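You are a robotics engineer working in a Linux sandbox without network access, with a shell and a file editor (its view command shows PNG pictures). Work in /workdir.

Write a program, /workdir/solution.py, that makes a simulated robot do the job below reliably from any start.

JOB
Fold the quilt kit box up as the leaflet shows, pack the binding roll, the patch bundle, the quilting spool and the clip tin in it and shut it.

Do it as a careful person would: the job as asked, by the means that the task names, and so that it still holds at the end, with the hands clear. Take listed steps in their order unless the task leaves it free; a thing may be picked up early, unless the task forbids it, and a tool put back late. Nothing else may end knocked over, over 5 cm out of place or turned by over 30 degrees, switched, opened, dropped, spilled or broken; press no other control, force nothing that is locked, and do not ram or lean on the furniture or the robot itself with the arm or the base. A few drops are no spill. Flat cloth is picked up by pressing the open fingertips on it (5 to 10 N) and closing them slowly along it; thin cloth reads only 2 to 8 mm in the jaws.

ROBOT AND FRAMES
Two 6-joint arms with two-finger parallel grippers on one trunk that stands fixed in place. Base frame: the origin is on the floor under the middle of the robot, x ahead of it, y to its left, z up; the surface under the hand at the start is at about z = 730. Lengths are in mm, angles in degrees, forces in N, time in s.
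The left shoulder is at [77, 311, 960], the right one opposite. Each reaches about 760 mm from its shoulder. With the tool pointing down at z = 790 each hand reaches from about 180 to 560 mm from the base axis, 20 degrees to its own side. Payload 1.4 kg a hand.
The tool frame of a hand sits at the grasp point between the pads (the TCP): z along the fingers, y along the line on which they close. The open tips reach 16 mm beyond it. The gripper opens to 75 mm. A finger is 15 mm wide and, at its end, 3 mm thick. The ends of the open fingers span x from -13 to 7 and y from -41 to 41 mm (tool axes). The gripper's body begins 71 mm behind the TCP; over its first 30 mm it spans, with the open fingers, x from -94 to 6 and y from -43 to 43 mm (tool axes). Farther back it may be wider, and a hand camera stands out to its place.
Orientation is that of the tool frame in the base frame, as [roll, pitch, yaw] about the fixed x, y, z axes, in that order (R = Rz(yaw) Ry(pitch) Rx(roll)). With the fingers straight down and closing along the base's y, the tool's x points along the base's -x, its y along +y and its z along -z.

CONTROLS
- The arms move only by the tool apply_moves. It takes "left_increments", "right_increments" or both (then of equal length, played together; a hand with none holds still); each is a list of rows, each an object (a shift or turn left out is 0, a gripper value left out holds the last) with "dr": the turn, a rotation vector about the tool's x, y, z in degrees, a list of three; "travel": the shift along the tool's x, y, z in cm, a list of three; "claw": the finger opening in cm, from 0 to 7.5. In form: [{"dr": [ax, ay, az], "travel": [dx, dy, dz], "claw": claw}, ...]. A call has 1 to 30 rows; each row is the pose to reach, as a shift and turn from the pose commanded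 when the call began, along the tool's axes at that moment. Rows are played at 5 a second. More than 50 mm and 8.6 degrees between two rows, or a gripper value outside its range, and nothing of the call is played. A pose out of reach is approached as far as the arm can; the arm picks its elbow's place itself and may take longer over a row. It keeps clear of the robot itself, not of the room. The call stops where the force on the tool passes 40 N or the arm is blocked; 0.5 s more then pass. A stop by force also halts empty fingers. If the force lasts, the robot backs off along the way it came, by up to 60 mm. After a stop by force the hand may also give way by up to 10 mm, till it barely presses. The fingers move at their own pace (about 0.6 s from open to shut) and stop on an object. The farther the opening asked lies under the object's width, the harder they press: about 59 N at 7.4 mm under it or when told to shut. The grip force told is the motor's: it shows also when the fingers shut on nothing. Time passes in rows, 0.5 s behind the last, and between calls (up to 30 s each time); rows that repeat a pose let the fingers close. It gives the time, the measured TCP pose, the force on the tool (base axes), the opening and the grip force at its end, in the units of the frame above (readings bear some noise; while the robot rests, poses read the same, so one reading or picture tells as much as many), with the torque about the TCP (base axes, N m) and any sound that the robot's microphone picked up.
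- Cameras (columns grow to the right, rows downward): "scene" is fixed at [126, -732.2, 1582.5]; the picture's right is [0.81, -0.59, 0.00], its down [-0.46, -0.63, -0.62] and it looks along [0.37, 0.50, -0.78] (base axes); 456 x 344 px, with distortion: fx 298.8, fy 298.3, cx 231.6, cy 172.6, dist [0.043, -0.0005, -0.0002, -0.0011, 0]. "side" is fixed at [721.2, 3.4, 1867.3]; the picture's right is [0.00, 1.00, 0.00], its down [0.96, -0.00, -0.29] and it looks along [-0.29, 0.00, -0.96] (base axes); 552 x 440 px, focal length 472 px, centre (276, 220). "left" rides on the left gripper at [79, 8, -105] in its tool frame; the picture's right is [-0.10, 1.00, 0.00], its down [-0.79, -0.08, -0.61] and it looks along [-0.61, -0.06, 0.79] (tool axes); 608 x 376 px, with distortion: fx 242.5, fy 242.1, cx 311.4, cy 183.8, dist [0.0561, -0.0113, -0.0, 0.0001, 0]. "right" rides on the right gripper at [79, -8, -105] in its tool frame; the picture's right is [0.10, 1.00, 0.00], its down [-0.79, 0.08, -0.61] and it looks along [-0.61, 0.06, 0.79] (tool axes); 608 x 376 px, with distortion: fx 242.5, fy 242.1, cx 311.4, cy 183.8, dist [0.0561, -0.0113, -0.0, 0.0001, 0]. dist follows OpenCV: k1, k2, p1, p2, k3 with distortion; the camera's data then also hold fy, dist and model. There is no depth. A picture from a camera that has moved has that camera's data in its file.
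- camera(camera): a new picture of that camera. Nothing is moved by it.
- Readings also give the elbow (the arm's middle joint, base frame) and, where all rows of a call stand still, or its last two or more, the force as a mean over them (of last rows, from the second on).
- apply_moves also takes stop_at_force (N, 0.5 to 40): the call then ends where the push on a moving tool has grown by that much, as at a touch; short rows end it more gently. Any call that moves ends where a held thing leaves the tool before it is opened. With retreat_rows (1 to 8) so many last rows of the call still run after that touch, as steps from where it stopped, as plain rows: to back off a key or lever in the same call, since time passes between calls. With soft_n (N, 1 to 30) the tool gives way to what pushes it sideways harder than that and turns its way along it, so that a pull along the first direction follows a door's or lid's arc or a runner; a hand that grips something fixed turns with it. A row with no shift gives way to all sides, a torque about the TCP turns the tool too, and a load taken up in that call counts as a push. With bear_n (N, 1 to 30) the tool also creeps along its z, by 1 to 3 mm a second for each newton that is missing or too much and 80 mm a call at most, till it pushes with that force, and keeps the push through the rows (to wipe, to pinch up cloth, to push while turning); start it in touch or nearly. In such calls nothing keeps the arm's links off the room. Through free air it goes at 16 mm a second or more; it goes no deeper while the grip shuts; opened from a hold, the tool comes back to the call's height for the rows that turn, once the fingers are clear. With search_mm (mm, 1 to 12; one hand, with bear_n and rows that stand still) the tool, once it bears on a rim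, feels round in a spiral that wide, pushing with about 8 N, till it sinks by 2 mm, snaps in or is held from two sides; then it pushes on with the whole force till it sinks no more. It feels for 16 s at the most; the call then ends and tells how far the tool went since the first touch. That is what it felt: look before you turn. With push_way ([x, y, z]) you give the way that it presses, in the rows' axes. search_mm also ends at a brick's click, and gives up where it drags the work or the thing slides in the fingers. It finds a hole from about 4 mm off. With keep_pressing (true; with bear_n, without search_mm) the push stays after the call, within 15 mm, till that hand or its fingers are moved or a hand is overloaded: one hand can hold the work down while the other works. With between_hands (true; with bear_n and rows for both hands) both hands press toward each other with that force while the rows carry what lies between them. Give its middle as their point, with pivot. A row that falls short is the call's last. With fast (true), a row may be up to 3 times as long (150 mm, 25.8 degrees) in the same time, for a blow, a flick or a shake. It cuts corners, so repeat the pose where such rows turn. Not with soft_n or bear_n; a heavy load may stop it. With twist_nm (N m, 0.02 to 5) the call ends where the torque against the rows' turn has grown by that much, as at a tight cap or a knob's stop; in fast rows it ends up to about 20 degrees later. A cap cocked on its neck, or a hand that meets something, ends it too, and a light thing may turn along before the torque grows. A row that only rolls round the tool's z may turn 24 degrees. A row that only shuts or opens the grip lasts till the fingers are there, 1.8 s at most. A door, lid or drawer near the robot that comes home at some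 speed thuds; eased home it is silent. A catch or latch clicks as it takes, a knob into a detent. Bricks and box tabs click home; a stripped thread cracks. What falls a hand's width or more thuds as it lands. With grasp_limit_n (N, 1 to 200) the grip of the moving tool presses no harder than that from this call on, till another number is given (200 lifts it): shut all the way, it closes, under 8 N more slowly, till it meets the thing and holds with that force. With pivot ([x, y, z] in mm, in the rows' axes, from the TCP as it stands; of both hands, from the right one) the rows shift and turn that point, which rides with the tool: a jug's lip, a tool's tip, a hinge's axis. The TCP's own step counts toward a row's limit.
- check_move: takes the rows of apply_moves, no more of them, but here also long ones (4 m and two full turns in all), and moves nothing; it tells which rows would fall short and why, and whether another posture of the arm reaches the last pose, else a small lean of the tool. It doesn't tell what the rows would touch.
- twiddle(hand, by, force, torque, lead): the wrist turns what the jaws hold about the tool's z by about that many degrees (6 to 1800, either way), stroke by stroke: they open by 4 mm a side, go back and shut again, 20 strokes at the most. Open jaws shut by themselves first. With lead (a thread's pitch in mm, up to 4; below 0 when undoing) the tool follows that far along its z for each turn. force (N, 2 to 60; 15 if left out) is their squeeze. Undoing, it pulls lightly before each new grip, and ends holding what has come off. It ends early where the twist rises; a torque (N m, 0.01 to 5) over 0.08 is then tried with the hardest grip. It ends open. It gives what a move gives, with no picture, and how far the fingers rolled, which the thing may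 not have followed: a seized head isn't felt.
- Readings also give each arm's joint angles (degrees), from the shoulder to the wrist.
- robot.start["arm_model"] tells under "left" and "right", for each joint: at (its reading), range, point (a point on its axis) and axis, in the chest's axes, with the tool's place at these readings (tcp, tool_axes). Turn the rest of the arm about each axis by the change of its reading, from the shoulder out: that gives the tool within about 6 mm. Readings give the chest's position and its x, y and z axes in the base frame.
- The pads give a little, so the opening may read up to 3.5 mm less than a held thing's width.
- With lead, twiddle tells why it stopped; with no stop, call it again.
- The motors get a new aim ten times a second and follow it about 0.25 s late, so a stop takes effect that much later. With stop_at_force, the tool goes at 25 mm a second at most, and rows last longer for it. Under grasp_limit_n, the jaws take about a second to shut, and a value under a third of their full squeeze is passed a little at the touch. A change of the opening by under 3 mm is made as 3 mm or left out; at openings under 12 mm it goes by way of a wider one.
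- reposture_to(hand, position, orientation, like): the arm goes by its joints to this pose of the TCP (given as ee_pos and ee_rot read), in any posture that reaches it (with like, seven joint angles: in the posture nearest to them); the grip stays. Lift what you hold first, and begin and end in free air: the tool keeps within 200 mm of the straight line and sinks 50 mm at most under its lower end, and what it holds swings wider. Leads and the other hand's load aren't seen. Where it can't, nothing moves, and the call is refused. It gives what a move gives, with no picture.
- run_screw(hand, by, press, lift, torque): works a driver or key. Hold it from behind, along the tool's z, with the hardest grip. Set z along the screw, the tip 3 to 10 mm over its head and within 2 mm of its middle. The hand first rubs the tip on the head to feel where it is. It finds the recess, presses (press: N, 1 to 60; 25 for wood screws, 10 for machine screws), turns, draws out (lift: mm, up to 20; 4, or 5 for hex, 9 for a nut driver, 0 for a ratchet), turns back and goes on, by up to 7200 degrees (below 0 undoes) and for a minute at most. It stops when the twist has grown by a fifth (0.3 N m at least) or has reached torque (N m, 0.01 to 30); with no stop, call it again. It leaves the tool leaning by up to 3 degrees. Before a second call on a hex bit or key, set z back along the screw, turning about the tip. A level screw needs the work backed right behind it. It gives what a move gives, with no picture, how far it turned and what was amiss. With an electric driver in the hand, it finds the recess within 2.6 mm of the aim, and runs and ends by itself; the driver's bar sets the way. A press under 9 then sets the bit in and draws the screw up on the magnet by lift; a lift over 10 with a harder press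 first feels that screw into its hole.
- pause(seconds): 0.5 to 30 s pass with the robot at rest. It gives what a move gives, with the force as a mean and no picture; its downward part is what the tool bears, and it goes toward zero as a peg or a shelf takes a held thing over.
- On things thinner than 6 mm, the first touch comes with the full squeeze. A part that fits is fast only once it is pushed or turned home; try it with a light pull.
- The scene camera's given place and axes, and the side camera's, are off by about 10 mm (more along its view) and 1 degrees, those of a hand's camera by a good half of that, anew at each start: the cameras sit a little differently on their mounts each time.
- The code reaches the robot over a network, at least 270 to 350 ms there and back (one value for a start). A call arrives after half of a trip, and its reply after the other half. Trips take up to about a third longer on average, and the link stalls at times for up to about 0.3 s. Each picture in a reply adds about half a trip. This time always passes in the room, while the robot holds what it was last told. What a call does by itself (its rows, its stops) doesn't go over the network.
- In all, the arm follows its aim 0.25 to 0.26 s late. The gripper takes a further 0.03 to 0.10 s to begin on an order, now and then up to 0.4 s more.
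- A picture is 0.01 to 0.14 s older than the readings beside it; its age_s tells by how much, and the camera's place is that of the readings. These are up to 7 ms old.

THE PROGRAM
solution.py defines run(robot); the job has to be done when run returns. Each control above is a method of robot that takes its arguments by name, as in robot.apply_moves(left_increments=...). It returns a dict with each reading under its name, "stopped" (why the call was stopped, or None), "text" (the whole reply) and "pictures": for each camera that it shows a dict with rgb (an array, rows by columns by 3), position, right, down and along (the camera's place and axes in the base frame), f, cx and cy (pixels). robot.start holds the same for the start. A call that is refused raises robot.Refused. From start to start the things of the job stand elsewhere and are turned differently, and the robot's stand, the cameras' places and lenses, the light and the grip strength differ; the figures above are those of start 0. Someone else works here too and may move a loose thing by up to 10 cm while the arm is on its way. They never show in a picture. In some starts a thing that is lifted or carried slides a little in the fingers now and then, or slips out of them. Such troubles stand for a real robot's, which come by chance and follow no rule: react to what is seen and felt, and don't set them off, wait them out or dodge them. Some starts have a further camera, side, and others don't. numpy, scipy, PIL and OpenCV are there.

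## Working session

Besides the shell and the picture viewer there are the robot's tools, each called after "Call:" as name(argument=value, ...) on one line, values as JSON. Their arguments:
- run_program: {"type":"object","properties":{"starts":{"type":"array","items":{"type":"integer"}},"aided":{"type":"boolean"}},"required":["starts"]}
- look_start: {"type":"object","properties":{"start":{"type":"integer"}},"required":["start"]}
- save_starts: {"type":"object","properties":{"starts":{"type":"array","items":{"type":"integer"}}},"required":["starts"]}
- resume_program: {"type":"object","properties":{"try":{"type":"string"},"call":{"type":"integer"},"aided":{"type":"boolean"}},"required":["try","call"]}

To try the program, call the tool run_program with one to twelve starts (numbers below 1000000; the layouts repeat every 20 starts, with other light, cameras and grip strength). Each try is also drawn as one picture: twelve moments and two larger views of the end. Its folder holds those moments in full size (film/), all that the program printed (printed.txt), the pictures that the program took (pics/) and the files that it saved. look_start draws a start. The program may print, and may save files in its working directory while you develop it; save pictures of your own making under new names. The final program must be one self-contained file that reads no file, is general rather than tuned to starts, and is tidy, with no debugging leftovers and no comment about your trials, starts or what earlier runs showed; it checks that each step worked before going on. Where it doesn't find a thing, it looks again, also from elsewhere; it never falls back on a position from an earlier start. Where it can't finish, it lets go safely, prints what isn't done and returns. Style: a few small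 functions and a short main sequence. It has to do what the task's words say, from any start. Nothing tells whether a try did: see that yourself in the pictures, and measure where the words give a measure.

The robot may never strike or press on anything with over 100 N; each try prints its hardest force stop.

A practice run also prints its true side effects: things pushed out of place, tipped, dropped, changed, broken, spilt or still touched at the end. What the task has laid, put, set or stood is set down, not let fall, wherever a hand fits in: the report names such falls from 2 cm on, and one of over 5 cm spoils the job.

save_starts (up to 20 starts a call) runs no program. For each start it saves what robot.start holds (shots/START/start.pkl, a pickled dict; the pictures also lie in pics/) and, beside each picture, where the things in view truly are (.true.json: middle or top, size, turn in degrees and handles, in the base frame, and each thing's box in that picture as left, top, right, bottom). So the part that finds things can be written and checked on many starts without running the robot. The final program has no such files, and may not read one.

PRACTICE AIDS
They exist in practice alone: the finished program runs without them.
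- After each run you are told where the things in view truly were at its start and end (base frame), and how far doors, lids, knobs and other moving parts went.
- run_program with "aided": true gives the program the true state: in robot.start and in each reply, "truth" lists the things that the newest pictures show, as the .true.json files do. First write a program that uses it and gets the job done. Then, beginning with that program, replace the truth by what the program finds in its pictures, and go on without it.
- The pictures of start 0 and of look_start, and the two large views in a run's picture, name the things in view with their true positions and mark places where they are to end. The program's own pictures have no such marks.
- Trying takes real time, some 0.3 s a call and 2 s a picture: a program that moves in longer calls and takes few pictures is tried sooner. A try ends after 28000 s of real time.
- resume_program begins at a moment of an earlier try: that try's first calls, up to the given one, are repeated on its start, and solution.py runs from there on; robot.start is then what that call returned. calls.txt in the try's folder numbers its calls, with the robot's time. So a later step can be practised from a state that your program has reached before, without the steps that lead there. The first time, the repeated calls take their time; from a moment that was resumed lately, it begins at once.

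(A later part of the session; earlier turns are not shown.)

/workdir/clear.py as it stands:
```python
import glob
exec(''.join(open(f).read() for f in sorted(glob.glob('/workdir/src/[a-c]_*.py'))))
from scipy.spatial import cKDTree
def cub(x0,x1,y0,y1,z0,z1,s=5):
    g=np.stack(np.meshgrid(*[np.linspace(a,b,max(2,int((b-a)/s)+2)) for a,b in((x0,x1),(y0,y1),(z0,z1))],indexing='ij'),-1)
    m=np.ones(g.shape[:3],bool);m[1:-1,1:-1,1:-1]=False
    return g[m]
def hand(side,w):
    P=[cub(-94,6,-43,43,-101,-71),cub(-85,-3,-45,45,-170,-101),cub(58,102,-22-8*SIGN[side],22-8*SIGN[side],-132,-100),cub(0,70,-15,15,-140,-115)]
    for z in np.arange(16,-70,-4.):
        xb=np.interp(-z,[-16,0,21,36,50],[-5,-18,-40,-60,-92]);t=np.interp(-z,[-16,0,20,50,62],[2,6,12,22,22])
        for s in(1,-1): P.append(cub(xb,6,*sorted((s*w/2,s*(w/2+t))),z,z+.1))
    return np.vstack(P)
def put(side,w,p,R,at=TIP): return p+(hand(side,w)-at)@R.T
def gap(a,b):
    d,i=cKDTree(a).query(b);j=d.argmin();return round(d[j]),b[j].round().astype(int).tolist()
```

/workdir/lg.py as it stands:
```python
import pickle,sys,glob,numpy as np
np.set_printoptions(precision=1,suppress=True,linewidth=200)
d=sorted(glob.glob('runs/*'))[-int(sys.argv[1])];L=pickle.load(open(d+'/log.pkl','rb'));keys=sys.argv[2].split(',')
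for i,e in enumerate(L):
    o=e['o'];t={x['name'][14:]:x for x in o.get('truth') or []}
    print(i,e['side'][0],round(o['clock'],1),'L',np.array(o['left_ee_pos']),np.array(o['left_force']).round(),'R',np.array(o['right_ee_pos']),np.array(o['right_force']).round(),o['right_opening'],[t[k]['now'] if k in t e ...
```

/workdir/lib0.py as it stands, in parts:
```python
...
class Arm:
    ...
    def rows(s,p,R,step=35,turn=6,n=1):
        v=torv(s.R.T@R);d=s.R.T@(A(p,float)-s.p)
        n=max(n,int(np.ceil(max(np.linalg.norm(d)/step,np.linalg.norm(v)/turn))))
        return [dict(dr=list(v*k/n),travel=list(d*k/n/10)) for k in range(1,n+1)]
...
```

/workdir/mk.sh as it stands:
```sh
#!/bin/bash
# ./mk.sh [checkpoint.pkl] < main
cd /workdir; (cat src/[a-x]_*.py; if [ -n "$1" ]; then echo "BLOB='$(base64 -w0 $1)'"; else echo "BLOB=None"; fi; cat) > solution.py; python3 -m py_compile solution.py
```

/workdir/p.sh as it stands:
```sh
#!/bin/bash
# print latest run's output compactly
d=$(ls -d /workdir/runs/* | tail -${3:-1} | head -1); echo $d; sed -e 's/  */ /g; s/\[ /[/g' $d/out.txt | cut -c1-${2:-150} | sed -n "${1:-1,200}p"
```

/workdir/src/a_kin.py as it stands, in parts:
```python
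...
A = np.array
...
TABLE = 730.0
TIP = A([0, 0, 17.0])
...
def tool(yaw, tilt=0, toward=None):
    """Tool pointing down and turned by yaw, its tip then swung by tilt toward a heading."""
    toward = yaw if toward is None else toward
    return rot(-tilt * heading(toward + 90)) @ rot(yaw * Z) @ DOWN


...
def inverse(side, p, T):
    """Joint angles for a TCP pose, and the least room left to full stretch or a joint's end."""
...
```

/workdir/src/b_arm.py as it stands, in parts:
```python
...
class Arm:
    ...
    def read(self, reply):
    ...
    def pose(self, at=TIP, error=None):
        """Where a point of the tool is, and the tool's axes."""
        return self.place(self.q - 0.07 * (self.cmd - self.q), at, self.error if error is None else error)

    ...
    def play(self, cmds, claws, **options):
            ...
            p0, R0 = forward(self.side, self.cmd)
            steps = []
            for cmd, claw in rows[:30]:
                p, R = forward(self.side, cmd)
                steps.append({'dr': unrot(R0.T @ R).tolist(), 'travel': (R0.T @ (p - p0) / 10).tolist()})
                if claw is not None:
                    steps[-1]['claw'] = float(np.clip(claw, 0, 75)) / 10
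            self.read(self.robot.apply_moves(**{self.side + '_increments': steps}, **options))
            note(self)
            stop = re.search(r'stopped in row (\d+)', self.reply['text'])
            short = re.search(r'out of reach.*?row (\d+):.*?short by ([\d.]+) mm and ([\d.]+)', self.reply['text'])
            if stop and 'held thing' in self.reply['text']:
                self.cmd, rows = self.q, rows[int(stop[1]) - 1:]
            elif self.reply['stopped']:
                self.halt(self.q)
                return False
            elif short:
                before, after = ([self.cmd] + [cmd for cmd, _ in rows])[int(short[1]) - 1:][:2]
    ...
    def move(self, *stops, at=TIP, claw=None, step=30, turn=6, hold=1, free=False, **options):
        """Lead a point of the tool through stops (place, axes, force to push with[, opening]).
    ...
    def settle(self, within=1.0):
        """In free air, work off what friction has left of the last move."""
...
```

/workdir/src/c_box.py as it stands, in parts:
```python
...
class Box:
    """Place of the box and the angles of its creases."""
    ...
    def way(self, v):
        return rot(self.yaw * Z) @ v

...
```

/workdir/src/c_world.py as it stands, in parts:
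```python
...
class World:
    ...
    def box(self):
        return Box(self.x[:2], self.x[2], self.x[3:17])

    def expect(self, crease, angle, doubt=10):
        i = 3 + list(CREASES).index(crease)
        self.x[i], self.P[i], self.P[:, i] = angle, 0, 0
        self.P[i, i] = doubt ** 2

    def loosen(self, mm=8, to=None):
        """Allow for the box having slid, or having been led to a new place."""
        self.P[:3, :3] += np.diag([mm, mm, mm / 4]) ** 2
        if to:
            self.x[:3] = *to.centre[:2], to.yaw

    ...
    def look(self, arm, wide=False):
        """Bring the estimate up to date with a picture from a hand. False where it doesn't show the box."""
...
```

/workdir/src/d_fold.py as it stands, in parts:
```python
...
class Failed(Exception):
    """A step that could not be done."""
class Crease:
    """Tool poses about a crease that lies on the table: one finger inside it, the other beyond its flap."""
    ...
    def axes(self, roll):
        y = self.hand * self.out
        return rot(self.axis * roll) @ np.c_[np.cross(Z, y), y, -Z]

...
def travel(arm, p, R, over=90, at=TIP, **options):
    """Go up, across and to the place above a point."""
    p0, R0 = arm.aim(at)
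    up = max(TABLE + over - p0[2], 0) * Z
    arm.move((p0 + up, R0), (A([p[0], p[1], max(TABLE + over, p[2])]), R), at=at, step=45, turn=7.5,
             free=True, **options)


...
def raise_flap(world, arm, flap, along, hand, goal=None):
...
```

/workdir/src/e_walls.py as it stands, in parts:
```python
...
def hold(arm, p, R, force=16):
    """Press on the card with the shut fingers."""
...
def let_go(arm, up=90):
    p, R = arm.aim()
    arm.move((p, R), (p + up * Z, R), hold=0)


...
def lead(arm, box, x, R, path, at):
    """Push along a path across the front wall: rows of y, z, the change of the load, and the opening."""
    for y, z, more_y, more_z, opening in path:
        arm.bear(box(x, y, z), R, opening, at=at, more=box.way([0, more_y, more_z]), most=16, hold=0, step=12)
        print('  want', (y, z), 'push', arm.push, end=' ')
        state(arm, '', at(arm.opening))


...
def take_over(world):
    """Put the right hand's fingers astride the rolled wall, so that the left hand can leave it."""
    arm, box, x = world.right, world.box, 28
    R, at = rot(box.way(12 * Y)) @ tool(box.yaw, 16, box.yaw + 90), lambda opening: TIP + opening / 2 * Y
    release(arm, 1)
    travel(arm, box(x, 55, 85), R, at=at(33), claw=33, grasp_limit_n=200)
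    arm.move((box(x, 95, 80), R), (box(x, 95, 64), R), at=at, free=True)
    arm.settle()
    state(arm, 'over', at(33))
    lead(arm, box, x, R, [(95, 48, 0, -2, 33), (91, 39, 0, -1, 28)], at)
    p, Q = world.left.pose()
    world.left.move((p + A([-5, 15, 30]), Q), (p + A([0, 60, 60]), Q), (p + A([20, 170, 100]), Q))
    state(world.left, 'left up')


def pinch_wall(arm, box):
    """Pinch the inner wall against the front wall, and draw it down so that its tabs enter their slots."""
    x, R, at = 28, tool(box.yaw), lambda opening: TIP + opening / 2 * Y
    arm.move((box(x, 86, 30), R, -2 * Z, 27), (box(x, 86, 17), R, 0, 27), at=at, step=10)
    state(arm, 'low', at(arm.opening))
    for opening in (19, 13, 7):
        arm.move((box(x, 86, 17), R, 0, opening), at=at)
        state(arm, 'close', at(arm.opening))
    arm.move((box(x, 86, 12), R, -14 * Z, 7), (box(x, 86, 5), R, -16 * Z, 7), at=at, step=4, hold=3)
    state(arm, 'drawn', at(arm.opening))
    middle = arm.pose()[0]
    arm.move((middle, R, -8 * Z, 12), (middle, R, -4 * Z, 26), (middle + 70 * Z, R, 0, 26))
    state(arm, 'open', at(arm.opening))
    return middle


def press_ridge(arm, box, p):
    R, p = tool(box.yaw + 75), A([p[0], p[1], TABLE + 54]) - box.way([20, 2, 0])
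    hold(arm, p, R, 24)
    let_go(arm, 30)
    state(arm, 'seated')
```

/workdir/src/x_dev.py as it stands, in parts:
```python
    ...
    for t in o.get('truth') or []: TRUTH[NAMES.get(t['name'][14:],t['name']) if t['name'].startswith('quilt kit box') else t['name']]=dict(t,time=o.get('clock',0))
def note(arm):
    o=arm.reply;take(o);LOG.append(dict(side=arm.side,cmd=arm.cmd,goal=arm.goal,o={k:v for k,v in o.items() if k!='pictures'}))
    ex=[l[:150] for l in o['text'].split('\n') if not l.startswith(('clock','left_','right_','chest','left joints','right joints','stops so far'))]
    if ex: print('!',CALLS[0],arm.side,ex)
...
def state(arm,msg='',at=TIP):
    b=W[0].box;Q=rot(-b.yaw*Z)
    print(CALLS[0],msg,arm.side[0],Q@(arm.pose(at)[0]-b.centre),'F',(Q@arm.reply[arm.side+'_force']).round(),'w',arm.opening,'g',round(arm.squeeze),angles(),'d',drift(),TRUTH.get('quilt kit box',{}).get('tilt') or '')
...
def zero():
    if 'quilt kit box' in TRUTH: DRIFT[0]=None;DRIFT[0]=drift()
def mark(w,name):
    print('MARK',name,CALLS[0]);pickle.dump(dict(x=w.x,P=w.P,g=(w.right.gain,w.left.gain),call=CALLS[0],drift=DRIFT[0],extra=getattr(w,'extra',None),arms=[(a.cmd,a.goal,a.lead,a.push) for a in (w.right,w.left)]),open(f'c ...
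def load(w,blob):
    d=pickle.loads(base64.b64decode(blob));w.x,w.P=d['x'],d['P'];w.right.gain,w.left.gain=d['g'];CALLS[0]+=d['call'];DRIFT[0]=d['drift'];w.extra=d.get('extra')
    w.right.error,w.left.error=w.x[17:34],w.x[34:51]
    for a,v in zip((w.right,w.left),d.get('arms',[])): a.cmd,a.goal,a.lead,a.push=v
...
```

```bash
cd /workdir && for r in 048 049 051; do echo == $r; sed -e 's/  */ /g; s/\[ /[/g; s/ d \[.*//; s/ g [0-9]*//' runs/${r}_start16/out.txt | grep -v "^slant" | cut -c1-130 | head -52; done
```

```text
== 048
156 look r 31 0 [385.8 -215.2 0.4] moved [2.3 -0.9 -0. ]
158 root r [40.2 -19.7 3. ] F [0. 0. 21.] w 74.9 inner=24 side-=74 side+=78
159 score 6 58 r [41.4 -18.2 3.1] F [5. 0. 17.] w 58.1 side+=91
160 score 25 63 r [38.5 -18.4 2.6] F [3. 0. 18.] w 63.2 side+=98
161 score 40 65 r [37.6 -18.8 1.7] F [-1. 1. 25.] w 64.7 side+=102
162 score 48 56 r [40.5 -17.6 3.9] F [-2. -0. 24.] w 55.4 side+=114
163 score 50 44 r [41.8 -17. 4.5] F [1. 1. 22.] w 44.1 side+=127
164 score 50 34 r [43.1 -16.2 4.4] F [0. -1. 22.] w 32.8 side+=139 front ear+=-9 back ear+=-9
165 score 48 24 r [45.3 -16.9 7.3] F [1. -3. 13.] w 25.0 side+=144 front ear+=-16 back ear+=-16
166 score 46 16 r [49.3 -17.9 12.3] F [0. -0. 12.] w 17.2 side+=146 front ear+=-22 back ear+=-22
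167 scored r [75.8 -18.2 78.4] F [-1. 1. -4.] w 74.9 side+=84 front ear+=-6 back ear+=-6
169 look r 42 4 [383.9 -209.8 0.5] moved [-1.9 5.4 0.1]
174 root r [-39.4 -19. 3.3] F [-0. -1. 22.] w 74.9
175 score 6 58 r [-41.4 -20.1 3.2] F [-4. 1. 22.] w 57.7 side-=88
176 score 25 63 r [-41.7 -20.6 3.7] F [-4. -0. 21.] w 62.8 side-=96
177 score 40 65 r [-42.3 -20.9 4.7] F [-5. -0. 21.] w 64.7 side-=99
REACH right [344.6 -230.1 733. ] [16.5 65.3 73.2 87.8 78.7 -80.7] -0.38132265765801776
178 score 48 56 r [-44. -20.4 5.3] F [-10. -2. 23.] w 54.2 side-=112
REACH right [344.6 -230.1 733. ] [16.2 69.1 68. 91.4 78.5 -81.4] -3.886265282628841
! 179 right ['stopped in row 3 (right hand): the force on the tool passed its limit at 47 N (the readings are from after the stop)
180 score 50 44 r [-44.9 -18.7 4.8] F [-1. -0. 3.] w 43.3 side-=125
REACH right [344.6 -230.1 733. ] [16.1 70.3 66.2 91.8 78.6 -81.4] -4.3564547234582705
! 181 right ['stopped in row 7 (right hand): the force on the tool passed its limit at 57 N (the readings are from after the stop)
182 score 50 34 r [-45.2 -17.1 4.4] F [-0. 1. 1.] w 28.5 side-=142 front ear-=-17 back ear-=-17
REACH right [344.6 -230.1 733. ] [16.1 69.3 67.8 89.2 78.9 -81. ] -1.7960561945307774
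! 183 right ['stopped in row 7 (right hand): the held thing left the tool; the commanded pose is now the measured one']
184 score 48 24 r [-45.2 -17.2 4.3] F [-2. 1. 4.] w 23.8 side-=150 front ear-=-42 back ear-=-41
REACH right [344.6 -230.1 733. ] [16.2 68. 69.7 86.6 79.3 -80.6] 0.8212658412885929
185 score 46 16 r [-45.6 -18.6 5.5] F [1. 2. 15.] w 16.8 side-=159 front ear-=-71 back ear-=-71
186 scored r [-71.8 -20.1 82. ] F [4. -0. 0.] w 74.5 side-=91 front ear-=-34 back ear-=-34
MARK scored 186
== 049
190 look r 108 0 [383.5 -214.8 0.8] moved [-0.5 -5. 0.3]
194 hold l [-0.2 40.1 5.3] F [-3. 6. 20.] w 0.0 inner=24 side-=91 front ear-=-34 back ear-=-34 side+=84 front ear+=-6 back ear+=-6
198 back ear+ r [94.8 -127.1 10.5] F [9. -3. -3.] w 0.0 side+=89 back ear+=14
199 back ear+ r [73.1 -119.1 13.2] F [9. -3. -3.] w 0.0 side+=86 back ear+=42
200 back ear+ r [52.8 -101.6 19.7] F [7. -3. -4.] w 0.0 back ear+=74
201 back ear+ r [49.8 -78.6 17.5] F [7. -3. -3.] w 0.0 back ear+=103
202 back ear+ r [60.9 -57.9 16.3] F [-7. -0. 3.] w 0.0 side+=83 back ear+=131
203 up r [52. -118.4 79.6] F [-0. 1. -3.] w 0.0 back ear+=67
206 back ear- r [-95.1 -131.6 11.7] F [-4. 1. 2.] w 0.0 side-=94 back ear-=5
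207 back ear- r [-72.9 -122.9 17.9] F [-5. 1. 3.] w 0.0 back ear-=29
208 back ear- r [-61.3 -105.7 21.3] F [-4. -1. -3.] w 0.0 side-=91 back ear-=61
209 back ear- r [-55.5 -82. 20.6] F [1. -2. 1.] w 0.0 back ear-=103
210 back ear- r [-63.4 -61. 12.9] F [5. -3. -2.] w 0.0 side-=87 back ear-=139
211 up r [-52.9 -117.7 78.7] F [-1. 1. -3.] w 0.0 back ear-=71
215 look r 69 0 [383.3 -214.1 0.9] moved [-0.2 0.7 0.1]
219 straddle r [-41.2 -43.6 5.1] F [-3. 1. 23.] w 55.8
222 front ear- l [-97.6 133.8 12.2] F [-5. 5. 3.] w 0.0 front ear-=6
223 front ear- l [-69.5 120.6 20.4] F [-6. 5. 2.] w 0.0 side-=85 front ear-=38
224 front ear- l [-55.3 102. 26.4] F [-6. 7. 2.] w 0.0 front ear-=67
225 front ear- l [-50.4 78.2 26.7] F [-5. 8. 2.] w 0.0 front ear-=97
226 front ear- l [-62.9 57. 17.5] F [-5. 7. 2.] w 0.0 front ear-=130
227 up l [-50.6 118.9 78.8] F [-1. 1. -3.] w 0.0 front ear-=66
232 straddle r [45.7 -43.7 4.9] F [4. 1. 17.] w 55.8 side+=85
238 front ear+ l [93.5 136.2 3.4] F [10. -6. -3.] w 0.0 front ear+=10
239 front ear+ l [68.4 126.8 6.7] F [10. -6. -5.] w 0.0 front ear+=36
240 front ear+ l [50.9 106.3 13.1] F [1. -0. -5.] w 0.0 front ear+=65
241 front ear+ l [55.5 77.4 26.1] F [-9. 10. 2.] w 0.0 front ear+=98
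242 front ear+ l [65.9 57.4 20.1] F [-10. 11. 3.] w 0.0 front ear+=131
243 up l [53.6 119.7 76.8] F [-1. 1. -4.] w 0.0 front ear+=67
MARK ears 243
248 start l [-52.1 193.2 5.3] F [-2. -1. -4.] w 0.0
 want (np.float64(174.52516253524405), 8) push [0.1 -3.5 -1.7] 249 l [-48.8 180.9 10.3] F [-5. 7. 4.] w 0.0
 want (166, 17) push [0.4 -6.3 -1.3] 250 l [-54.1 174.5 11.3] F [-0. 7. -4.] w 0.0 inner=29
 want (160, 27) push [0.6 -6.6 -1.2] 251 l [-52.2 159.4 26.9] F [-1. 4. -3.] w 0.0 top=8 inner=45
 want (149, 42) push [0.4 -5.1 -0.3] 252 l [-49.7 145.7 39.5] F [-0. 4. -5.] w 0.0 front=12 inner=48
 want (131, 58) push [0.2 -4.7 0.6] 253 l [-51.1 134.9 50.4] F [-0. 5. -6.] w 0.0 front=21 top=12 inner=50 side-=83
 want (110, 70) push [0.1 -5.6 0.1] 254 l [-51.8 125.7 57.2] F [-6. 11. 1.] w 0.0 front=24 top=15 inner=57 side+=83
 want (84, 75) push [0.1 -3.5 -1.1] 255 l [-49.8 72.8 83.2] F [-5. 6. 2.] w 0.0 front=6 top=-1 inner=36
 want (64, 70) push [0.3 -2.1 -1.6] 256 l [-53.9 60.2 67.7] F [-6. 8. 2.] w 0.0
 want (56, 62) push [-0.1 -0.3 -1.5] 257 l [-50.7 61.3 49. ] F [-6. 8. 1.] w 0.0
 want (55, 52) push [-0.4 0.6 -1.7] 258 l [-51.5 65.1 37.3] F [-2. 4. 2.] w 0.0
 want (57, 46) push [-0.4 0.7 -1.3] 259 l [-54.6 71.5 29.7] F [-0. 0. 4.] w 0.0 front ear-=60
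MARK rolled 259
== 051
223 front ear- l [-98.6 134. 15.7] F [-5. 4. 4.] w 0.0 inner=24 side-=85 front ear-=7 back ear-=71 side+=82 front ear+=-6 back ear
224 front ear- l [-70.7 120.5 21.8] F [-6. 5. 2.] w 0.0 front ear-=37
225 front ear- l [-57.6 102.8 27.3] F [-6. 7. 2.] w 0.0 front ear-=65
226 front ear- l [-51.4 77.5 26.7] F [-6. 9. 2.] w 0.0 front ear-=98
227 front ear- l [-64.3 59.3 17.6] F [-5. 9. 3.] w 0.0 front ear-=129
228 front ear- l [-80.1 45.7 16.8] F [-4. 6. 2.] w 0.0 front ear-=162
229 up l [-49.6 119. 79. ] F [-1. 0. -3.] w 0.0 front ear-=83
234 straddle r [45.4 -45. 4.7] F [6. 0. 16.] w 56.6 side+=84
238 front ear+ l [92. 138. 3.2] F [10. -6. -4.] w 0.0 front ear+=10
239 front ear+ l [67.5 127. 6.8] F [9. -6. -5.] w 0.0 front ear+=36
240 front ear+ l [51.3 106.3 13.2] F [1. 0. -4.] w 0.0 front ear+=65
241 front ear+ l [55.9 77.3 29.4] F [-8. 9. 3.] w 0.0 front ear+=98
242 front ear+ l [66.3 56.2 23.9] F [-10. 10. 2.] w 0.0 front ear+=133
243 front ear+ l [76.8 49.7 21.4] F [-13. 13. 4.] w 0.0 front ear+=170
244 up l [54. 121.7 73.4] F [-0. 0. -3.] w 0.0 front ear+=88
MARK ears 244
246 start l [-49.2 191.5 8.1] F [0. -1. 2.] w 0.0
 want (np.float64(174.52516253524405), 8) push [0.2 -3.1 -1.2] 248 l [-50.4 180.5 9.1] F [-5. 7. 4.] w 0.0
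 want (166, 17) push [0.2 -6.9 -1.2] 249 l [-51.6 179.1 9.8] F [1. 9. -3.] w 0.0 inner=28
 want (160, 27) push [0.2 -6.4 -0.8] 250 l [-49.8 155.6 28.8] F [-0. 4. -2.] w 0.0 front=3 top=9 inner=48
 want (149, 42) push [-0.1 -5. 0.3] 251 l [-49.5 146.9 38.5] F [1. 5. -4.] w 0.0 front=12
 want (131, 58) push [-0.3 -4.3 0.4] 252 l [-49.4 129.5 56.6] F [1. 4. -4.] w 0.0 front=29 top=12 inner=51
 want (110, 70) push [-0.3 -3.6 -1.4] 253 l [-49. 108.9 73.4] F [-5. 9. 1.] w 0.0 front=52 top=9 inner=43
 want (84, 75) push [0. -3.4 -2.5] 255 l [-53.4 85.4 72.6] F [-5. 9. 2.] w 0.0 front=74 top=7 inner=38 front ear-=87
 want (64, 70) push [0.3 -3.4 -4.2] 256 l [-52.7 63.4 70.8] F [-7. 10. 4.] w 0.0 front=91 top=8 inner=40 front ear-=91 front ear+=
 want (56, 62) push [0.8 -3.6 -7.4] 257 l [-52.7 57.9 65.4] F [-6. 10. 9.] w 0.0 top=17 inner=54 front ear-=97 front ear+=98
 want (55, 52) push [1.1 -2.3 -9.7] 258 l [-52.2 51.2 56.1] F [-3. 6. 9.] w 0.0 top=48 inner=56
 want (57, 46) push [0.8 0.5 -10.1] 259 l [-48. 48.2 50.9] F [-2. -0. 11.] w 0.0 top=53 inner=61 front ear-=95 front ear+=95
MARK rolled 259
```

```bash
cd /workdir
python3 - <<'E'
s=open('src/b_arm.py').read()
s=s.replace("""            note(self)
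            stop =""","""            note(self, rows[:30][-1][0])
            stop =""");open('src/b_arm.py','w').write(s)
s=open('src/x_dev.py').read()
s=s.replace("def note(arm):","def note(arm,cmd):").replace("cmd=arm.cmd,goal","cmd=cmd,goal");open('src/x_dev.py','w').write(s)
s=open('src/e_walls.py').read()
s=s.replace("""    travel(arm, box(x, 55, 85), R, at=at(33), claw=33, grasp_limit_n=200)
    arm.move((box(x, 95, 80), R), (box(x, 95, 64), R), at=at, free=True)
    arm.settle()
    state(arm, 'over', at(33))
    lead(arm, box, x, R, [(95, 48, 0, -2, 33), (91, 39, 0, -1, 28)], at)""","""    travel(arm, box(x, 55, 90), R, at=at(47), claw=47, grasp_limit_n=200)
    arm.move((box(x, 93, 85), R), (box(x, 93, 70), R), at=at, free=True)
    arm.settle()
    state(arm, 'over', at(47))
    lead(arm, box, x, R, [(93, 54, 0, -2, 47), (92, 42, 0, -1, 44), (90, 37, 0, 0, 40)], at)""")
s=s.replace("""    arm.move((box(x, 86, 30), R, -2 * Z, 27), (box(x, 86, 17), R, 0, 27), at=at, step=10)
    state(arm, 'low', at(arm.opening))
    for opening in (19, 13, 7):
        arm.move((box(x, 86, 17), R, 0, opening), at=at)
        state(arm, 'close', at(arm.opening))
""","""    lead(arm, box, x, R, [(86, 22, 0, 0, 33), (86, 18, 0, 0, 27), (86, 16, 0, 1, 20), (86, 15, 0, 1, 13), (86, 15, 0, 1, 7)], at)
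""")
open('src/e_walls.py','w').write(s)
E
./mk.sh runs/064_start16/ck_rolled.pkl <<'EOF'
def main(w):
    R,L=w.right,w.left
    take_over(w);mark(w,'taken')
    p=pinch_wall(R,w.box)
    if R.opening<28 and R.pose()[0][2]>790: press_ridge(R,w.box,p)
    print(R.clicks);mark(w,'seated')
EOF
```

```text
(no output)
```

Call:
resume_program(try="064_start16", call=262, aided=true)

```text
start 16: the program ran to its end; ended at 532 s after 20 calls; force stops 0; side effects: none; picture: runs/065_start16/film.png
truly, at the start (base frame, mm): quilt kit box middle [431.0, -170.0, 731.0], turned 176.0 degrees; binding roll middle [299.0, 189.0, 753.0], turned -90.0 degrees; quilt kit box inside top [431.0, -172.0, 733.0], turned 176.0 degrees; patch bundle middle [423.0, 125.0, 749.0], turned -86.0 degrees; quilting spool middle [326.0, 117.0, 755.0], turned -90.0 degrees; clip tin middle [401.0, 195.0, 747.0], turned -93.0 degrees; quilt kit box right front ear middle [321.0, -52.0, 731.0], turned to -0.0 degrees (shut 90.0, open 0.0); quilt kit box right side middle [313.0, -161.0, 731.0], turned to 0.0 degrees (shut 90.0, open 0.0); parts board middle [361.0, 157.0, 734.0], turned -90.0 degrees; quilt kit box front wall middle [439.0, -61.0, 731.0], turned to -0.0 degrees (shut 90.0, open 0.0); quilt kit box right back ear middle [305.0, -270.0, 731.0], turned to 0.0 degrees (shut 90.0, open 0.0); quilt kit box wall top middle [441.0, -33.0, 731.0], turned to -0.0 degrees (shut 90.0, open 0.0); quilt kit box inner wall middle [444.0, -5.0, 731.0], turned to -0.0 degrees (shut 90.0, open 0.0); quilt kit box back wall middle [423.0, -279.0, 731.0], turned to -0.0 degrees (shut 90.0, open 0.0); quilt kit box right lid wing middle [307.0, -378.0, 731.0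], turned to 0.0 degrees (shut 90.0, open 0.0); quilt kit box left front ear middle [558.0, -69.0, 731.0], turned to -0.0 degrees (shut 90.0, open 0.0)
truly, at the end (base frame, mm): quilt kit box middle [382.0, -217.0, 731.0], turned 179.0 degrees; binding roll middle [299.0, 189.0, 753.0], turned -90.0 degrees; quilt kit box inside top [382.0, -218.0, 733.0], turned 179.0 degrees; patch bundle middle [423.0, 125.0, 749.0], turned -86.0 degrees; quilting spool middle [326.0, 117.0, 755.0], turned -90.0 degrees; clip tin middle [401.0, 195.0, 747.0], turned -93.0 degrees; quilt kit box wall top middle [383.0, -136.0, 783.0], turned to 69.8 degrees (shut 90.0, open 0.0); quilt kit box inner wall middle [383.0, -139.0, 759.0], turned to 108.4 degrees (shut 90.0, open 0.0); quilt kit box front wall middle [383.0, -132.0, 757.0], turned to 89.8 degrees (shut 90.0, open 0.0); quilt kit box left front ear middle [448.0, -136.0, 757.0], turned to 89.6 degrees (shut 90.0, open 0.0); quilt kit box right front ear middle [319.0, -135.0, 757.0], turned to 89.6 degrees (shut 90.0, open 0.0); quilt kit box left side middle [476.0, -217.0, 757.0], turned to 88.6 degrees (shut 90.0, open 0.0); quilt kit box right side middle [289.0, -216.0, 757.0], turned to 90.0 degrees (shut 90.0, open 0.0); quilt kit box left back ear middle [450.0, -309.0, 757.0], turned to 66.3 degrees (shut 90.0, open 0.0); quilt kit box right back ear middle [314.0, -306.0, 757.0], turned to 70.9 degrees (shut 90.0, open 0.0); quilt kit box back wall middle [381.0, -326.0, 732.0], turned to 0.4 degrees (shut 90.0, open 0.0)
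truly, parts that move: quilt kit box right front ear turns from 90 (shut) to 0 (open) degrees: -0 at the start, -0 to 104.3 on the way, 89.6 at the end; quilt kit box right side turns from 90 (shut) to 0 (open) degrees: 0 at the start, 0 to 90 on the way, 90 at the end; quilt kit box front wall turns from 90 (shut) to 0 (open) degrees: -0 at the start, -0 to 91.5 on the way, 89.8 at the end; quilt kit box right back ear turns from 90 (shut) to 0 (open) degrees: 0 at the start, 0 to 71.1 on the way, 70.9 at the end; quilt kit box wall top turns from 90 (shut) to 0 (open) degrees: -0 at the start, -0.2 to 97 on the way, 69.8 at the end; quilt kit box inner wall turns from 90 (shut) to 0 (open) degrees: -0 at the start, -0 to 108.9 on the way, 108.4 at the end; quilt kit box back wall turns from 90 (shut) to 0 (open) degrees: -0 at the start, -0.2 to 0.5 on the way, 0.4 at the end; quilt kit box right lid wing turns from 90 (shut) to 0 (open) degrees: 0 at the start, 0 to 0 on the way, 0 at the end
```

```bash
cd /workdir && ./p.sh 1,60 200
```

```text
/workdir/runs/065_start16
266 over r [27.5 93. 70.5] F [-7. -0. 2.] w 46.8 g 0 front=91 top=54 inner=51 side-=86 front ear-=103 back ear-=71 side+=86 front ear+=104 back ear+=66 d [-6.9 -3.5 1.2] 
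 want (93, 54) push [-0. 0. -2.5] 267 r [28.1 93.9 56.5] F [1. 1. 5.] w 46.8 g 0 front=89 top=77 inner=41 side-=88 front ear-=91 front ear+=92 d [-6.9 -3.5 1.2] 
 want (92, 42) push [0. 0.2 -4.1] 268 r [27.9 92. 44.3] F [0. 1. 6.] w 43.7 g 0 top=90 inner=45 front ear-=89 side+=89 front ear+=89 d [-6.9 -3.5 1.2] 
 want (90, 37) push [0.1 0.6 -5.1] 269 r [27.4 88.7 40.6] F [1. 0. 7.] w 39.8 g 0 inner=49 d [-6.9 -2.5 1.7] 
270 left up l [-29.5 220.2 158.8] F [5. -3. -2.] w 0.0 g 32 d [-14.9 4.5 -3.5] 
MARK taken 270
 want (86, 22) push [0.6 0.4 -4.6] 271 r [22. 86.6 20.1] F [8. 2. 1.] w 32.4 g 1 top=96 side-=90 d [-15.9 4.5 -3.5] 
 want (86, 18) push [1.1 0.8 -5.3] 272 r [22.8 83.2 19.5] F [-3. -2. 7.] w 25.7 g 2 inner=56 d [-13.9 1.5 -3. ] 
 want (86, 16) push [1.6 1.3 -5.5] 273 r [23.1 82.2 19. ] F [-9. -4. 8.] w 21.1 g 11 inner=65 d [-13.9 -0.5 -3. ] 
 want (86, 15) push [2.1 2. -5.9] 274 r [23.4 81.4 18.9] F [-9. -6. 8.] w 16.8 g 35 top=82 inner=84 d [-12.9 -0.5 -3. ] 
 want (86, 15) push [2.2 2.4 -6.2] 275 r [27. 83.9 19. ] F [-8. -3. 8.] w 9.8 g 28 top=70 inner=108 d [-8.9 1.5 -1.9] 
276 drawn r [28. 84.1 19.6] F [-1. -2. 25.] w 9.4 g 27 d [-8.9 1.5 -1.9] 
277 open r [29.6 90.4 89.9] F [-2. -0. -3.] w 26.5 g 0 d [-8.9 0.5 -1.9] 
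281 hold r [8. 78.1 54.7] F [-1. -2. 25.] w 0.0 g 2 d [-8.9 0.5 -1.9] 
282 seated r [11.4 79.5 84.9] F [-0. -0. -3.] w 0.0 g 1 d [-8.9 0.5 -1.9] 
0
MARK seated 282
```

```bash
cd /workdir && ./mk.sh runs/065_start16/ck_taken.pkl <<'EOF'
def main(w):
    R,L=w.right,w.left;arm=R;box=w.box
    x, Q, at = 28, tool(box.yaw), lambda opening: TIP + opening / 2 * Y
    lead(arm, box, x, Q, [(86, 22, 0, 0, 33), (86, 18, 0, 0, 27), (86, 16, 0, 1, 20), (86, 15, 0, 1, 13)], at)
    p=arm.pose(at(arm.opening))[0]
    arm.move((p,Q,0,3),at=at,hold=3);state(R,'hard');mark(w,'hard')
    p=arm.pose()[0]
    arm.move((p,Q,-6*Z),claw=3,hold=5,grasp_limit_n=14);state(R,'light')
    for f in (10,14,18):
        arm.move((p-4*Z,Q,-f*Z),claw=3,hold=2);state(R,f'push {f}')
    p=arm.pose()[0]
    arm.move((p,Q,-6*Z,14),(p,Q,0,26),(p+70*Z,Q,0,26),grasp_limit_n=200);state(R,'open')
    print(R.clicks)
EOF
```

```text
(no output)
```

Call:
resume_program(try="065_start16", call=270, aided=true)

```text
start 16: the program ran to its end; ended at 524 s after 10 calls; force stops 0; side effects: none; picture: runs/066_start16/film.png
truly, at the start (base frame, mm): quilt kit box middle [431.0, -170.0, 731.0], turned 176.0 degrees; binding roll middle [299.0, 189.0, 753.0], turned -90.0 degrees; quilt kit box inside top [431.0, -172.0, 733.0], turned 176.0 degrees; patch bundle middle [423.0, 125.0, 749.0], turned -86.0 degrees; quilting spool middle [326.0, 117.0, 755.0], turned -90.0 degrees; clip tin middle [401.0, 195.0, 747.0], turned -93.0 degrees; quilt kit box right front ear middle [321.0, -52.0, 731.0], turned to -0.0 degrees (shut 90.0, open 0.0); quilt kit box right side middle [313.0, -161.0, 731.0], turned to 0.0 degrees (shut 90.0, open 0.0); parts board middle [361.0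, 157.0, 734.0], turned -90.0 degrees; quilt kit box front wall middle [439.0, -61.0, 731.0], turned to -0.0 degrees (shut 90.0, open 0.0); quilt kit box right back ear middle [305.0, -270.0, 731.0], turned to 0.0 degrees (shut 90.0, open 0.0); quilt kit box wall top middle [441.0, -33.0, 731.0], turned to -0.0 degrees (shut 90.0, open 0.0); quilt kit box inner wall middle [444.0, -5.0, 731.0], turned to -0.0 degrees (shut 90.0, open 0.0); quilt kit box back wall middle [423.0, -279.0, 731.0], turned to -0.0 degrees (shut 90.0, open 0.0); quilt kit box right lid wing middle [307.0, -378.0, 731.0], turned to 0.0 degrees (shut 90.0, open 0.0); quilt kit box left front ear middle [558.0, -69.0, 731.0], turned to -0.0 degrees (shut 90.0, open 0.0)
truly, at the end (base frame, mm): quilt kit box middle [378.0, -218.0, 732.0], turned -180.0 degrees; binding roll middle [299.0, 189.0, 753.0], turned -90.0 degrees; quilt kit box inside top [378.0, -220.0, 733.0], turned -180.0 degrees; patch bundle middle [423.0, 125.0, 749.0], turned -86.0 degrees; quilting spool middle [326.0, 117.0, 755.0], turned -90.0 degrees; clip tin middle [401.0, 195.0, 747.0], turned -93.0 degrees; quilt kit box wall top middle [378.0, -137.0, 782.0], turned to 74.8 degrees (shut 90.0, open 0.0); quilt kit box inner wall middle [378.0, -141.0, 759.0], turned to 104.1 degrees (shut 90.0, open 0.0); quilt kit box front wall middle [378.0, -134.0, 757.0], turned to 89.7 degrees (shut 90.0, open 0.0); quilt kit box right front ear middle [314.0, -138.0, 757.0], turned to 89.6 degrees (shut 90.0, open 0.0); quilt kit box left side middle [472.0, -218.0, 757.0], turned to 88.5 degrees (shut 90.0, open 0.0); quilt kit box right side middle [285.0, -218.0, 757.0], turned to 90.0 degrees (shut 90.0, open 0.0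); quilt kit box left back ear middle [447.0, -310.0, 757.0], turned to 66.3 degrees (shut 90.0, open 0.0); quilt kit box right back ear middle [311.0, -308.0, 757.0], turned to 70.8 degrees (shut 90.0, open 0.0); quilt kit box back wall middle [378.0, -328.0, 732.0], turned to 0.2 degrees (shut 90.0, open 0.0); parts board middle [361.0, 157.0, 734.0], turned -90.0 degrees
truly, parts that move: quilt kit box right front ear turns from 90 (shut) to 0 (open) degrees: -0 at the start, -0 to 104.3 on the way, 89.6 at the end; quilt kit box right side turns from 90 (shut) to 0 (open) degrees: 0 at the start, 0 to 90 on the way, 90 at the end; quilt kit box front wall turns from 90 (shut) to 0 (open) degrees: -0 at the start, -0 to 91.5 on the way, 89.7 at the end; quilt kit box right back ear turns from 90 (shut) to 0 (open) degrees: 0 at the start, 0 to 71.1 on the way, 70.8 at the end; quilt kit box wall top turns from 90 (shut) to 0 (open) degrees: -0 at the start, -0 to 97.1 on the way, 74.8 at the end; quilt kit box inner wall turns from 90 (shut) to 0 (open) degrees: -0 at the start, -0 to 108.2 on the way, 104.1 at the end; quilt kit box back wall turns from 90 (shut) to 0 (open) degrees: -0 at the start, -0.9 to 0.2 on the way, 0.2 at the end; quilt kit box right lid wing turns from 90 (shut) to 0 (open) degrees: 0 at the start, 0 to 0 on the way, 0 at the end
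```

```bash
cd /workdir && ./p.sh 1,60 200;python3 lg.py 1 "front wall,wall top,inner wall" | cut -d']' -f5-
```

```text
/workdir/runs/066_start16
 want (86, 22) push [0.6 0.4 -4.7] 271 r [22.2 86.8 20.2] F [8. 2. 2.] w 32.4 g 1 front=90 top=96 inner=49 side-=90 front ear-=90 back ear-=71 side+=90 front ear+=90 back ear+=66 d [-15.9 4.5 -3.5] 
 want (86, 18) push [1.1 0.8 -5.3] 272 r [23. 83. 19.4] F [-3. -2. 6.] w 25.7 g 2 inner=56 d [-13.9 1.5 -3. ] 
 want (86, 16) push [1.6 1.4 -5.5] 273 r [23.1 82. 19.1] F [-10. -6. 7.] w 21.1 g 15 inner=64 d [-13.9 -0.5 -3. ] 
 want (86, 15) push [2.1 2. -6. ] 274 r [22.7 81.9 19.1] F [-9. -5. 9.] w 17.2 g 35 top=83 inner=83 d [-13.9 -0.5 -3. ] 
275 hard r [22.8 78.5 19.5] F [7. 3. -2.] w 8.6 g 42 top=72 inner=108 side+=88 d [-12.9 -0.5 -1.2] 1
MARK hard 275
276 light r [23.4 77. 19.6] F [8. 4. 3.] w 8.6 g 41 d [-12.9 -0.5 -1.2] 
277 push 10 r [23.4 77.1 19.6] F [0. -0. 13.] w 8.6 g 41 d [-12.9 -0.5 -1.2] 
278 push 14 r [23.3 77.5 19.4] F [-4. -2. 17.] w 8.6 g 41 d [-12.9 -0.5 -1.2] 
279 push 18 r [23.6 77.1 19.6] F [-1. 0. 21.] w 8.6 g 41 d [-12.9 -0.5 -1.2] 
280 open r [23.8 75.9 89.2] F [-1. -0. -4.] w 26.1 g 0 top=75 inner=104 d [-12.9 -0.5 -1.2] 
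0
 32.4 [89.9, 96.2, 49.4] {}
 25.7 [89.9, 97.1, 56.3] {}
 21.1 [88.8, 96.1, 63.5] {}
 17.2 [88.7, 83.0, 82.7] {}
 8.6 [89.9, 72.0, 108.2] {}
 8.6 [89.9, 72.2, 108.0] {}
 8.6 [89.9, 72.2, 108.0] {}
 8.6 [89.9, 72.2, 107.9] {}
 8.6 [89.9, 72.3, 107.9] {}
 26.1 [89.7, 74.8, 104.1] {}
```

```bash
cd /workdir && python3 - <<'E'
s=open('src/e_walls.py').read()
a=s.index("def pinch_wall(")
s=s[:a]+'''def pinch_wall(arm, R):
    """Pinch the inner wall at its foot and let go while bearing down, which draws its tabs into their slots."""
    p = arm.pose()[0]
    p[2] = TABLE + 8
    arm.move((p, R, 0, 22), step=15)
    arm.move((p, R, 0, 3), hold=3)
    state(arm, 'pinched')
    p = arm.pose()[0]
    arm.move((p, R, -18 * Z))
    arm.move((p, R, -18 * Z, 16))
    state(arm, 'drawn')
    arm.move((p, R, 0, 22), (p + 70 * Z, R, 0, 22))
    return A([p[0], p[1], TABLE + 54])


def lock_front(world):
    """Close the rolled wall, and press it down till its tabs click."""
    arm, box = world.right, world.box
    R, at, clicks = tool(box.yaw), lambda opening: TIP + opening / 2 * Y, arm.clicks
    take_over(world)
    lead(arm, box, 28, R, [(86, 22, 0, 0, 33), (86, 18, 0, 0, 27), (86, 16, 0, 1, 20), (86, 15, 0, 1, 13)], at)
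    arm.move((arm.pose(at(arm.opening))[0], R, 0, 3), at=at, hold=3)
    state(arm, 'shut')
    arm.move((arm.pose()[0], R, -4 * Z, 22))
    for _ in range(4):
        ridge = pinch_wall(arm, R)
        hold(arm, ridge - box.way([20, 2, 0]), tool(box.yaw + 75), 22)
        let_go(arm, 30)
        if arm.clicks > clicks:
            return
        travel(arm, ridge, R, claw=26, grasp_limit_n=200)
        arm.move((ridge - 20 * Z, R))
    raise Failed('the front wall does not lock')
'''
open('src/e_walls.py','w').write(s)
E
./mk.sh runs/064_start16/ck_rolled.pkl <<'EOF'
def main(w):
    R,L=w.right,w.left
    lock_front(w);mark(w,'seated')
    for k in ('front','top','inner','side+','side-','front ear+','front ear-'): w.expect(k,89.5,0.5)
    w.loosen();travel(R,w.box(-60,-120,190),tool(0),claw=75);w.look(R);mark(w,'tray')
    for k in('tuck','lid','wing+','wing-','back'): print(TRUTH.get(k))
    print(TRUTH['quilt kit box'])
EOF
```

```text
(no output)
```

Call:
resume_program(try="064_start16", call=262, aided=true)

```text
start 16: the program ran to its end; ended at 545 s after 28 calls; force stops 0; side effects: none; picture: runs/067_start16/film.png
truly, at the start (base frame, mm): quilt kit box middle [431.0, -170.0, 731.0], turned 176.0 degrees; binding roll middle [299.0, 189.0, 753.0], turned -90.0 degrees; quilt kit box inside top [431.0, -172.0, 733.0], turned 176.0 degrees; patch bundle middle [423.0, 125.0, 749.0], turned -86.0 degrees; quilting spool middle [326.0, 117.0, 755.0], turned -90.0 degrees; clip tin middle [401.0, 195.0, 747.0], turned -93.0 degrees; quilt kit box right front ear middle [321.0, -52.0, 731.0], turned to -0.0 degrees (shut 90.0, open 0.0); quilt kit box right side middle [313.0, -161.0, 731.0], turned to 0.0 degrees (shut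 90.0, open 0.0); parts board middle [361.0, 157.0, 734.0], turned -90.0 degrees; quilt kit box front wall middle [439.0, -61.0, 731.0], turned to -0.0 degrees (shut 90.0, open 0.0); quilt kit box right back ear middle [305.0, -270.0, 731.0], turned to 0.0 degrees (shut 90.0, open 0.0); quilt kit box wall top middle [441.0, -33.0, 731.0], turned to -0.0 degrees (shut 90.0, open 0.0); quilt kit box inner wall middle [444.0, -5.0, 731.0], turned to -0.0 degrees (shut 90.0, open 0.0); quilt kit box back wall middle [423.0, -279.0, 731.0], turned to -0.0 degrees (shut 90.0, open 0.0); quilt kit box right lid wing middle [307.0, -378.0, 731.0], turned to 0.0 degrees (shut 90.0, open 0.0); quilt kit box left front ear middle [558.0, -69.0, 731.0], turned to -0.0 degrees (shut 90.0, open 0.0)
truly, at the end (base frame, mm): quilt kit box middle [381.0, -224.0, 732.0], turned -179.0 degrees; binding roll middle [299.0, 189.0, 753.0], turned -90.0 degrees; quilt kit box inside top [381.0, -225.0, 733.0], turned -179.0 degrees; patch bundle middle [423.0, 125.0, 749.0], turned -86.0 degrees; quilting spool middle [326.0, 117.0, 755.0], turned -90.0 degrees; clip tin middle [401.0, 195.0, 747.0], turned -93.0 degrees; quilt kit box right back ear middle [316.0, -315.0, 757.0], turned to 70.7 degrees (shut 90.0, open 0.0); quilt kit box wall top middle [379.0, -143.0, 782.0], turned to 90.1 degrees (shut 90.0, open 0.0); quilt kit box back wall middle [383.0, -333.0, 732.0], turned to 0.4 degrees (shut 90.0, open 0.0); quilt kit box right side middle [287.0, -226.0, 757.0], turned to 89.4 degrees (shut 90.0, open 0.0); quilt kit box front wall middle [379.0, -139.0, 757.0], turned to 89.4 degrees (shut 90.0, open 0.0); quilt kit box right front ear middle [315.0, -144.0, 757.0],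 turned to 89.6 degrees (shut 90.0, open 0.0); quilt kit box left back ear middle [451.0, -314.0, 757.0], turned to 66.2 degrees (shut 90.0, open 0.0); quilt kit box inner wall middle [379.0, -147.0, 757.0], turned to 89.1 degrees (shut 90.0, open 0.0); parts board middle [361.0, 157.0, 734.0], turned -90.0 degrees; quilt kit box right lid wing middle [278.0, -443.0, 732.0], turned to 0.1 degrees (shut 90.0, open 0.0)
truly, parts that move: quilt kit box right front ear turns from 90 (shut) to 0 (open) degrees: -0 at the start, -0 to 104.3 on the way, 89.6 at the end; quilt kit box right side turns from 90 (shut) to 0 (open) degrees: 0 at the start, 0 to 90 on the way, 89.4 at the end; quilt kit box front wall turns from 90 (shut) to 0 (open) degrees: -0 at the start, -0 to 91.5 on the way, 89.4 at the end; quilt kit box right back ear turns from 90 (shut) to 0 (open) degrees: 0 at the start, 0 to 71.1 on the way, 70.7 at the end; quilt kit box wall top turns from 90 (shut) to 0 (open) degrees: -0 at the start, -0 to 97.3 on the way, 90.1 at the end; quilt kit box inner wall turns from 90 (shut) to 0 (open) degrees: -0 at the start, -0 to 108.3 on the way, 89.1 at the end; quilt kit box back wall turns from 90 (shut) to 0 (open) degrees: -0 at the start, -0.9 to 0.5 on the way, 0.4 at the end; quilt kit box right lid wing turns from 90 (shut) to 0 (open) degrees: 0 at the start, 0 to 0.1 on the way, 0.1 at the end
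```

```bash
cd /workdir && ./p.sh 6,60 260
```

```text
/workdir/runs/067_start16
 want (86, 22) push [0.5 0.2 -4.6] 273 r [19.3 86.3 20.5] F [8. 3. 2.] w 32.4 g 1 top=96 inner=48 d [-19.9 4.5 -3.5] 
 want (86, 18) push [1.3 0.6 -5.2] 274 r [19.9 82.8 19. ] F [-5. -3. 7.] w 25.7 g 2 inner=56 d [-18.9 0.5 -3. ] 
 want (86, 16) push [2. 1.1 -5.4] 275 r [20. 81.7 18.7] F [-10. -6. 6.] w 21.4 g 12 inner=62 d [-17.9 -0.5 -3. ] 
 want (86, 15) push [2.4 1.9 -5.8] 276 r [24.5 80.9 18.9] F [-6. -3. 8.] w 16.4 g 28 top=81 inner=86 d [-14.9 -0.5 -3.5] 
277 shut r [24.8 77. 20.2] F [8. 2. -2.] w 8.6 g 43 top=72 inner=108 d [-12.9 -1.5 -1.9] 1
280 pinched r [24.1 71.5 10.3] F [1. 1. 3.] w 8.6 g 37 top=75 inner=105 d [-9.9 -6.5 -0.1] 1
282 drawn r [23.6 69.2 2.5] F [-1. 0. 14.] w 15.6 g 0 inner=102 d [-9.9 -5.5 -0.1] 
! 287 right ['heard: click, click']
287 hold r [4.3 69.5 52.5] F [1. -0. 21.] w 0.0 g 0 top=90 inner=89 d [-9.9 -6.5 -0.1] 
MARK seated 288
290 look r 124 0 [380. -222.8 1. ] moved [-3.3 -8.7 0.1] d [-6.6 2.2 -0.2] back ear-=61(71) back ear+=59(66)
MARK tray 290
None
None
None
{'name': 'quilt kit box right lid wing', 'centre': [278.0, -443.0, 732.0], 'handles': [[263.0, -455.0, 732.0]], 'moves': 'turns', 'axis': [-0.02, 1.0, 0.0], 'pivot': [297.0, -439.0, 732.0], 'now': 0.1, 'shut_open': [90.0, 0.0], 'time': 0}
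{'name': 'quilt kit box back wall', 'centre': [383.0, -333.0, 732.0], 'moves': 'turns', 'axis': [-1.0, -0.02, 0.0], 'pivot': [383.0, -308.0, 732.0], 'now': 0.4, 'shut_open': [90.0, 0.0], 'time': 0}
{'name': 'quilt kit box', 'centre': [381.0, -224.0, 732.0], 'size': [187.0, 168.0, 3.0], 'yaw': -179.0, 'tilt': 0, 'foot_top_z': [730.0, 733.0], 'time': 0}
```

```bash
cd /workdir
python3 - <<'E'
s=open('src/e_walls.py').read()
s=s.replace("world.left.move((p + A([-5, 15, 30]), Q), (p + A([0, 60, 60]), Q), (p + A([20, 170, 100]), Q))","world.left.move((p + 8 * Z, Q), (p + A([0, 10, 35]), Q), (p + A([0, 60, 65]), Q), (p + A([20, 170, 100]), Q))")
s=s.replace("world.right, world.box, 28","world.right, world.box, 24").replace("lead(arm, box, 28, R","lead(arm, box, 24, R")
open('src/e_walls.py','w').write(s)
E
./mk.sh runs/067_start16/ck_tray.pkl <<'EOF'
def main(w):
    R,L=w.right,w.left
    zero()
    raise_flap(w,R,'wing-',0,-1);mark(w,'w1')
    raise_flap(w,R,'wing+',0,1);mark(w,'w2')
    raise_flap(w,R,'tuck',20,-1);mark(w,'tuck')
    w.loosen();travel(R,w.box(-60,-200,190),tool(-20),claw=75);w.look(R);mark(w,'flaps')
    for k in('tuck','lid','wing+','wing-','back','quilt kit box'): print(TRUTH.get(k))
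EOF
python3 - <<'E'
from clear import *
exec(open('src/d_fold.py').read())
b=Box((380,-220),0)
for f,a,h in (('wing-',0,-1),('wing+',0,1),('tuck',20,-1),('tuck',20,1)):
    c=Crease(b,f,a,h);print(f,c.point,c.axes(0)[:,0].round(1),[inverse('right',c.point-c.axes(r)@TIP,c.axes(r))[1].round() for r in(0,30,45,54)])
E
```

```text
wing- [ 291.1 -450.   733. ] [0. 1. 0.] [np.float64(48.0), np.float64(28.0), np.float64(8.0), np.float64(-5.0)]
wing+ [ 468.9 -450.   733. ] [0. 1. 0.] [np.float64(41.0), np.float64(56.0), np.float64(46.0), np.float64(39.0)]
tuck [ 360. -514.  733.] [-1.  0.  0.] [np.float64(50.0), np.float64(60.0), np.float64(45.0), np.float64(35.0)]
tuck [ 360. -514.  733.] [1. 0. 0.] [np.float64(-22.0), np.float64(-33.0), np.float64(-37.0), np.float64(-38.0)]
```

```bash
cd /workdir && ls -d runs/* | tail -2 && tail -9 solution.py | cut -c1-160
```

```text
runs/066_start16
runs/067_start16
BLOB='gASVh1cAAAAAAAB9lCiMAXiUjBZudW1weS5fY29yZS5tdWx0aWFycmF5lIwMX3JlY29uc3RydWN0lJOUjAVudW1weZSMB25kYXJyYXmUk5RLAIWUQwFilIeUUpQoSwFLM4WUaAWMBWR0eXBllJOUjAJmOJ
def main(w):
    R,L=w.right,w.left
    zero()
    raise_flap(w,R,'wing-',0,-1);mark(w,'w1')
    raise_flap(w,R,'wing+',0,1);mark(w,'w2')
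    raise_flap(w,R,'tuck',20,-1);mark(w,'tuck')
    w.loosen();travel(R,w.box(-60,-200,190),tool(-20),claw=75);w.look(R);mark(w,'flaps')
    for k in('tuck','lid','wing+','wing-','back','quilt kit box'): print(TRUTH.get(k))
```

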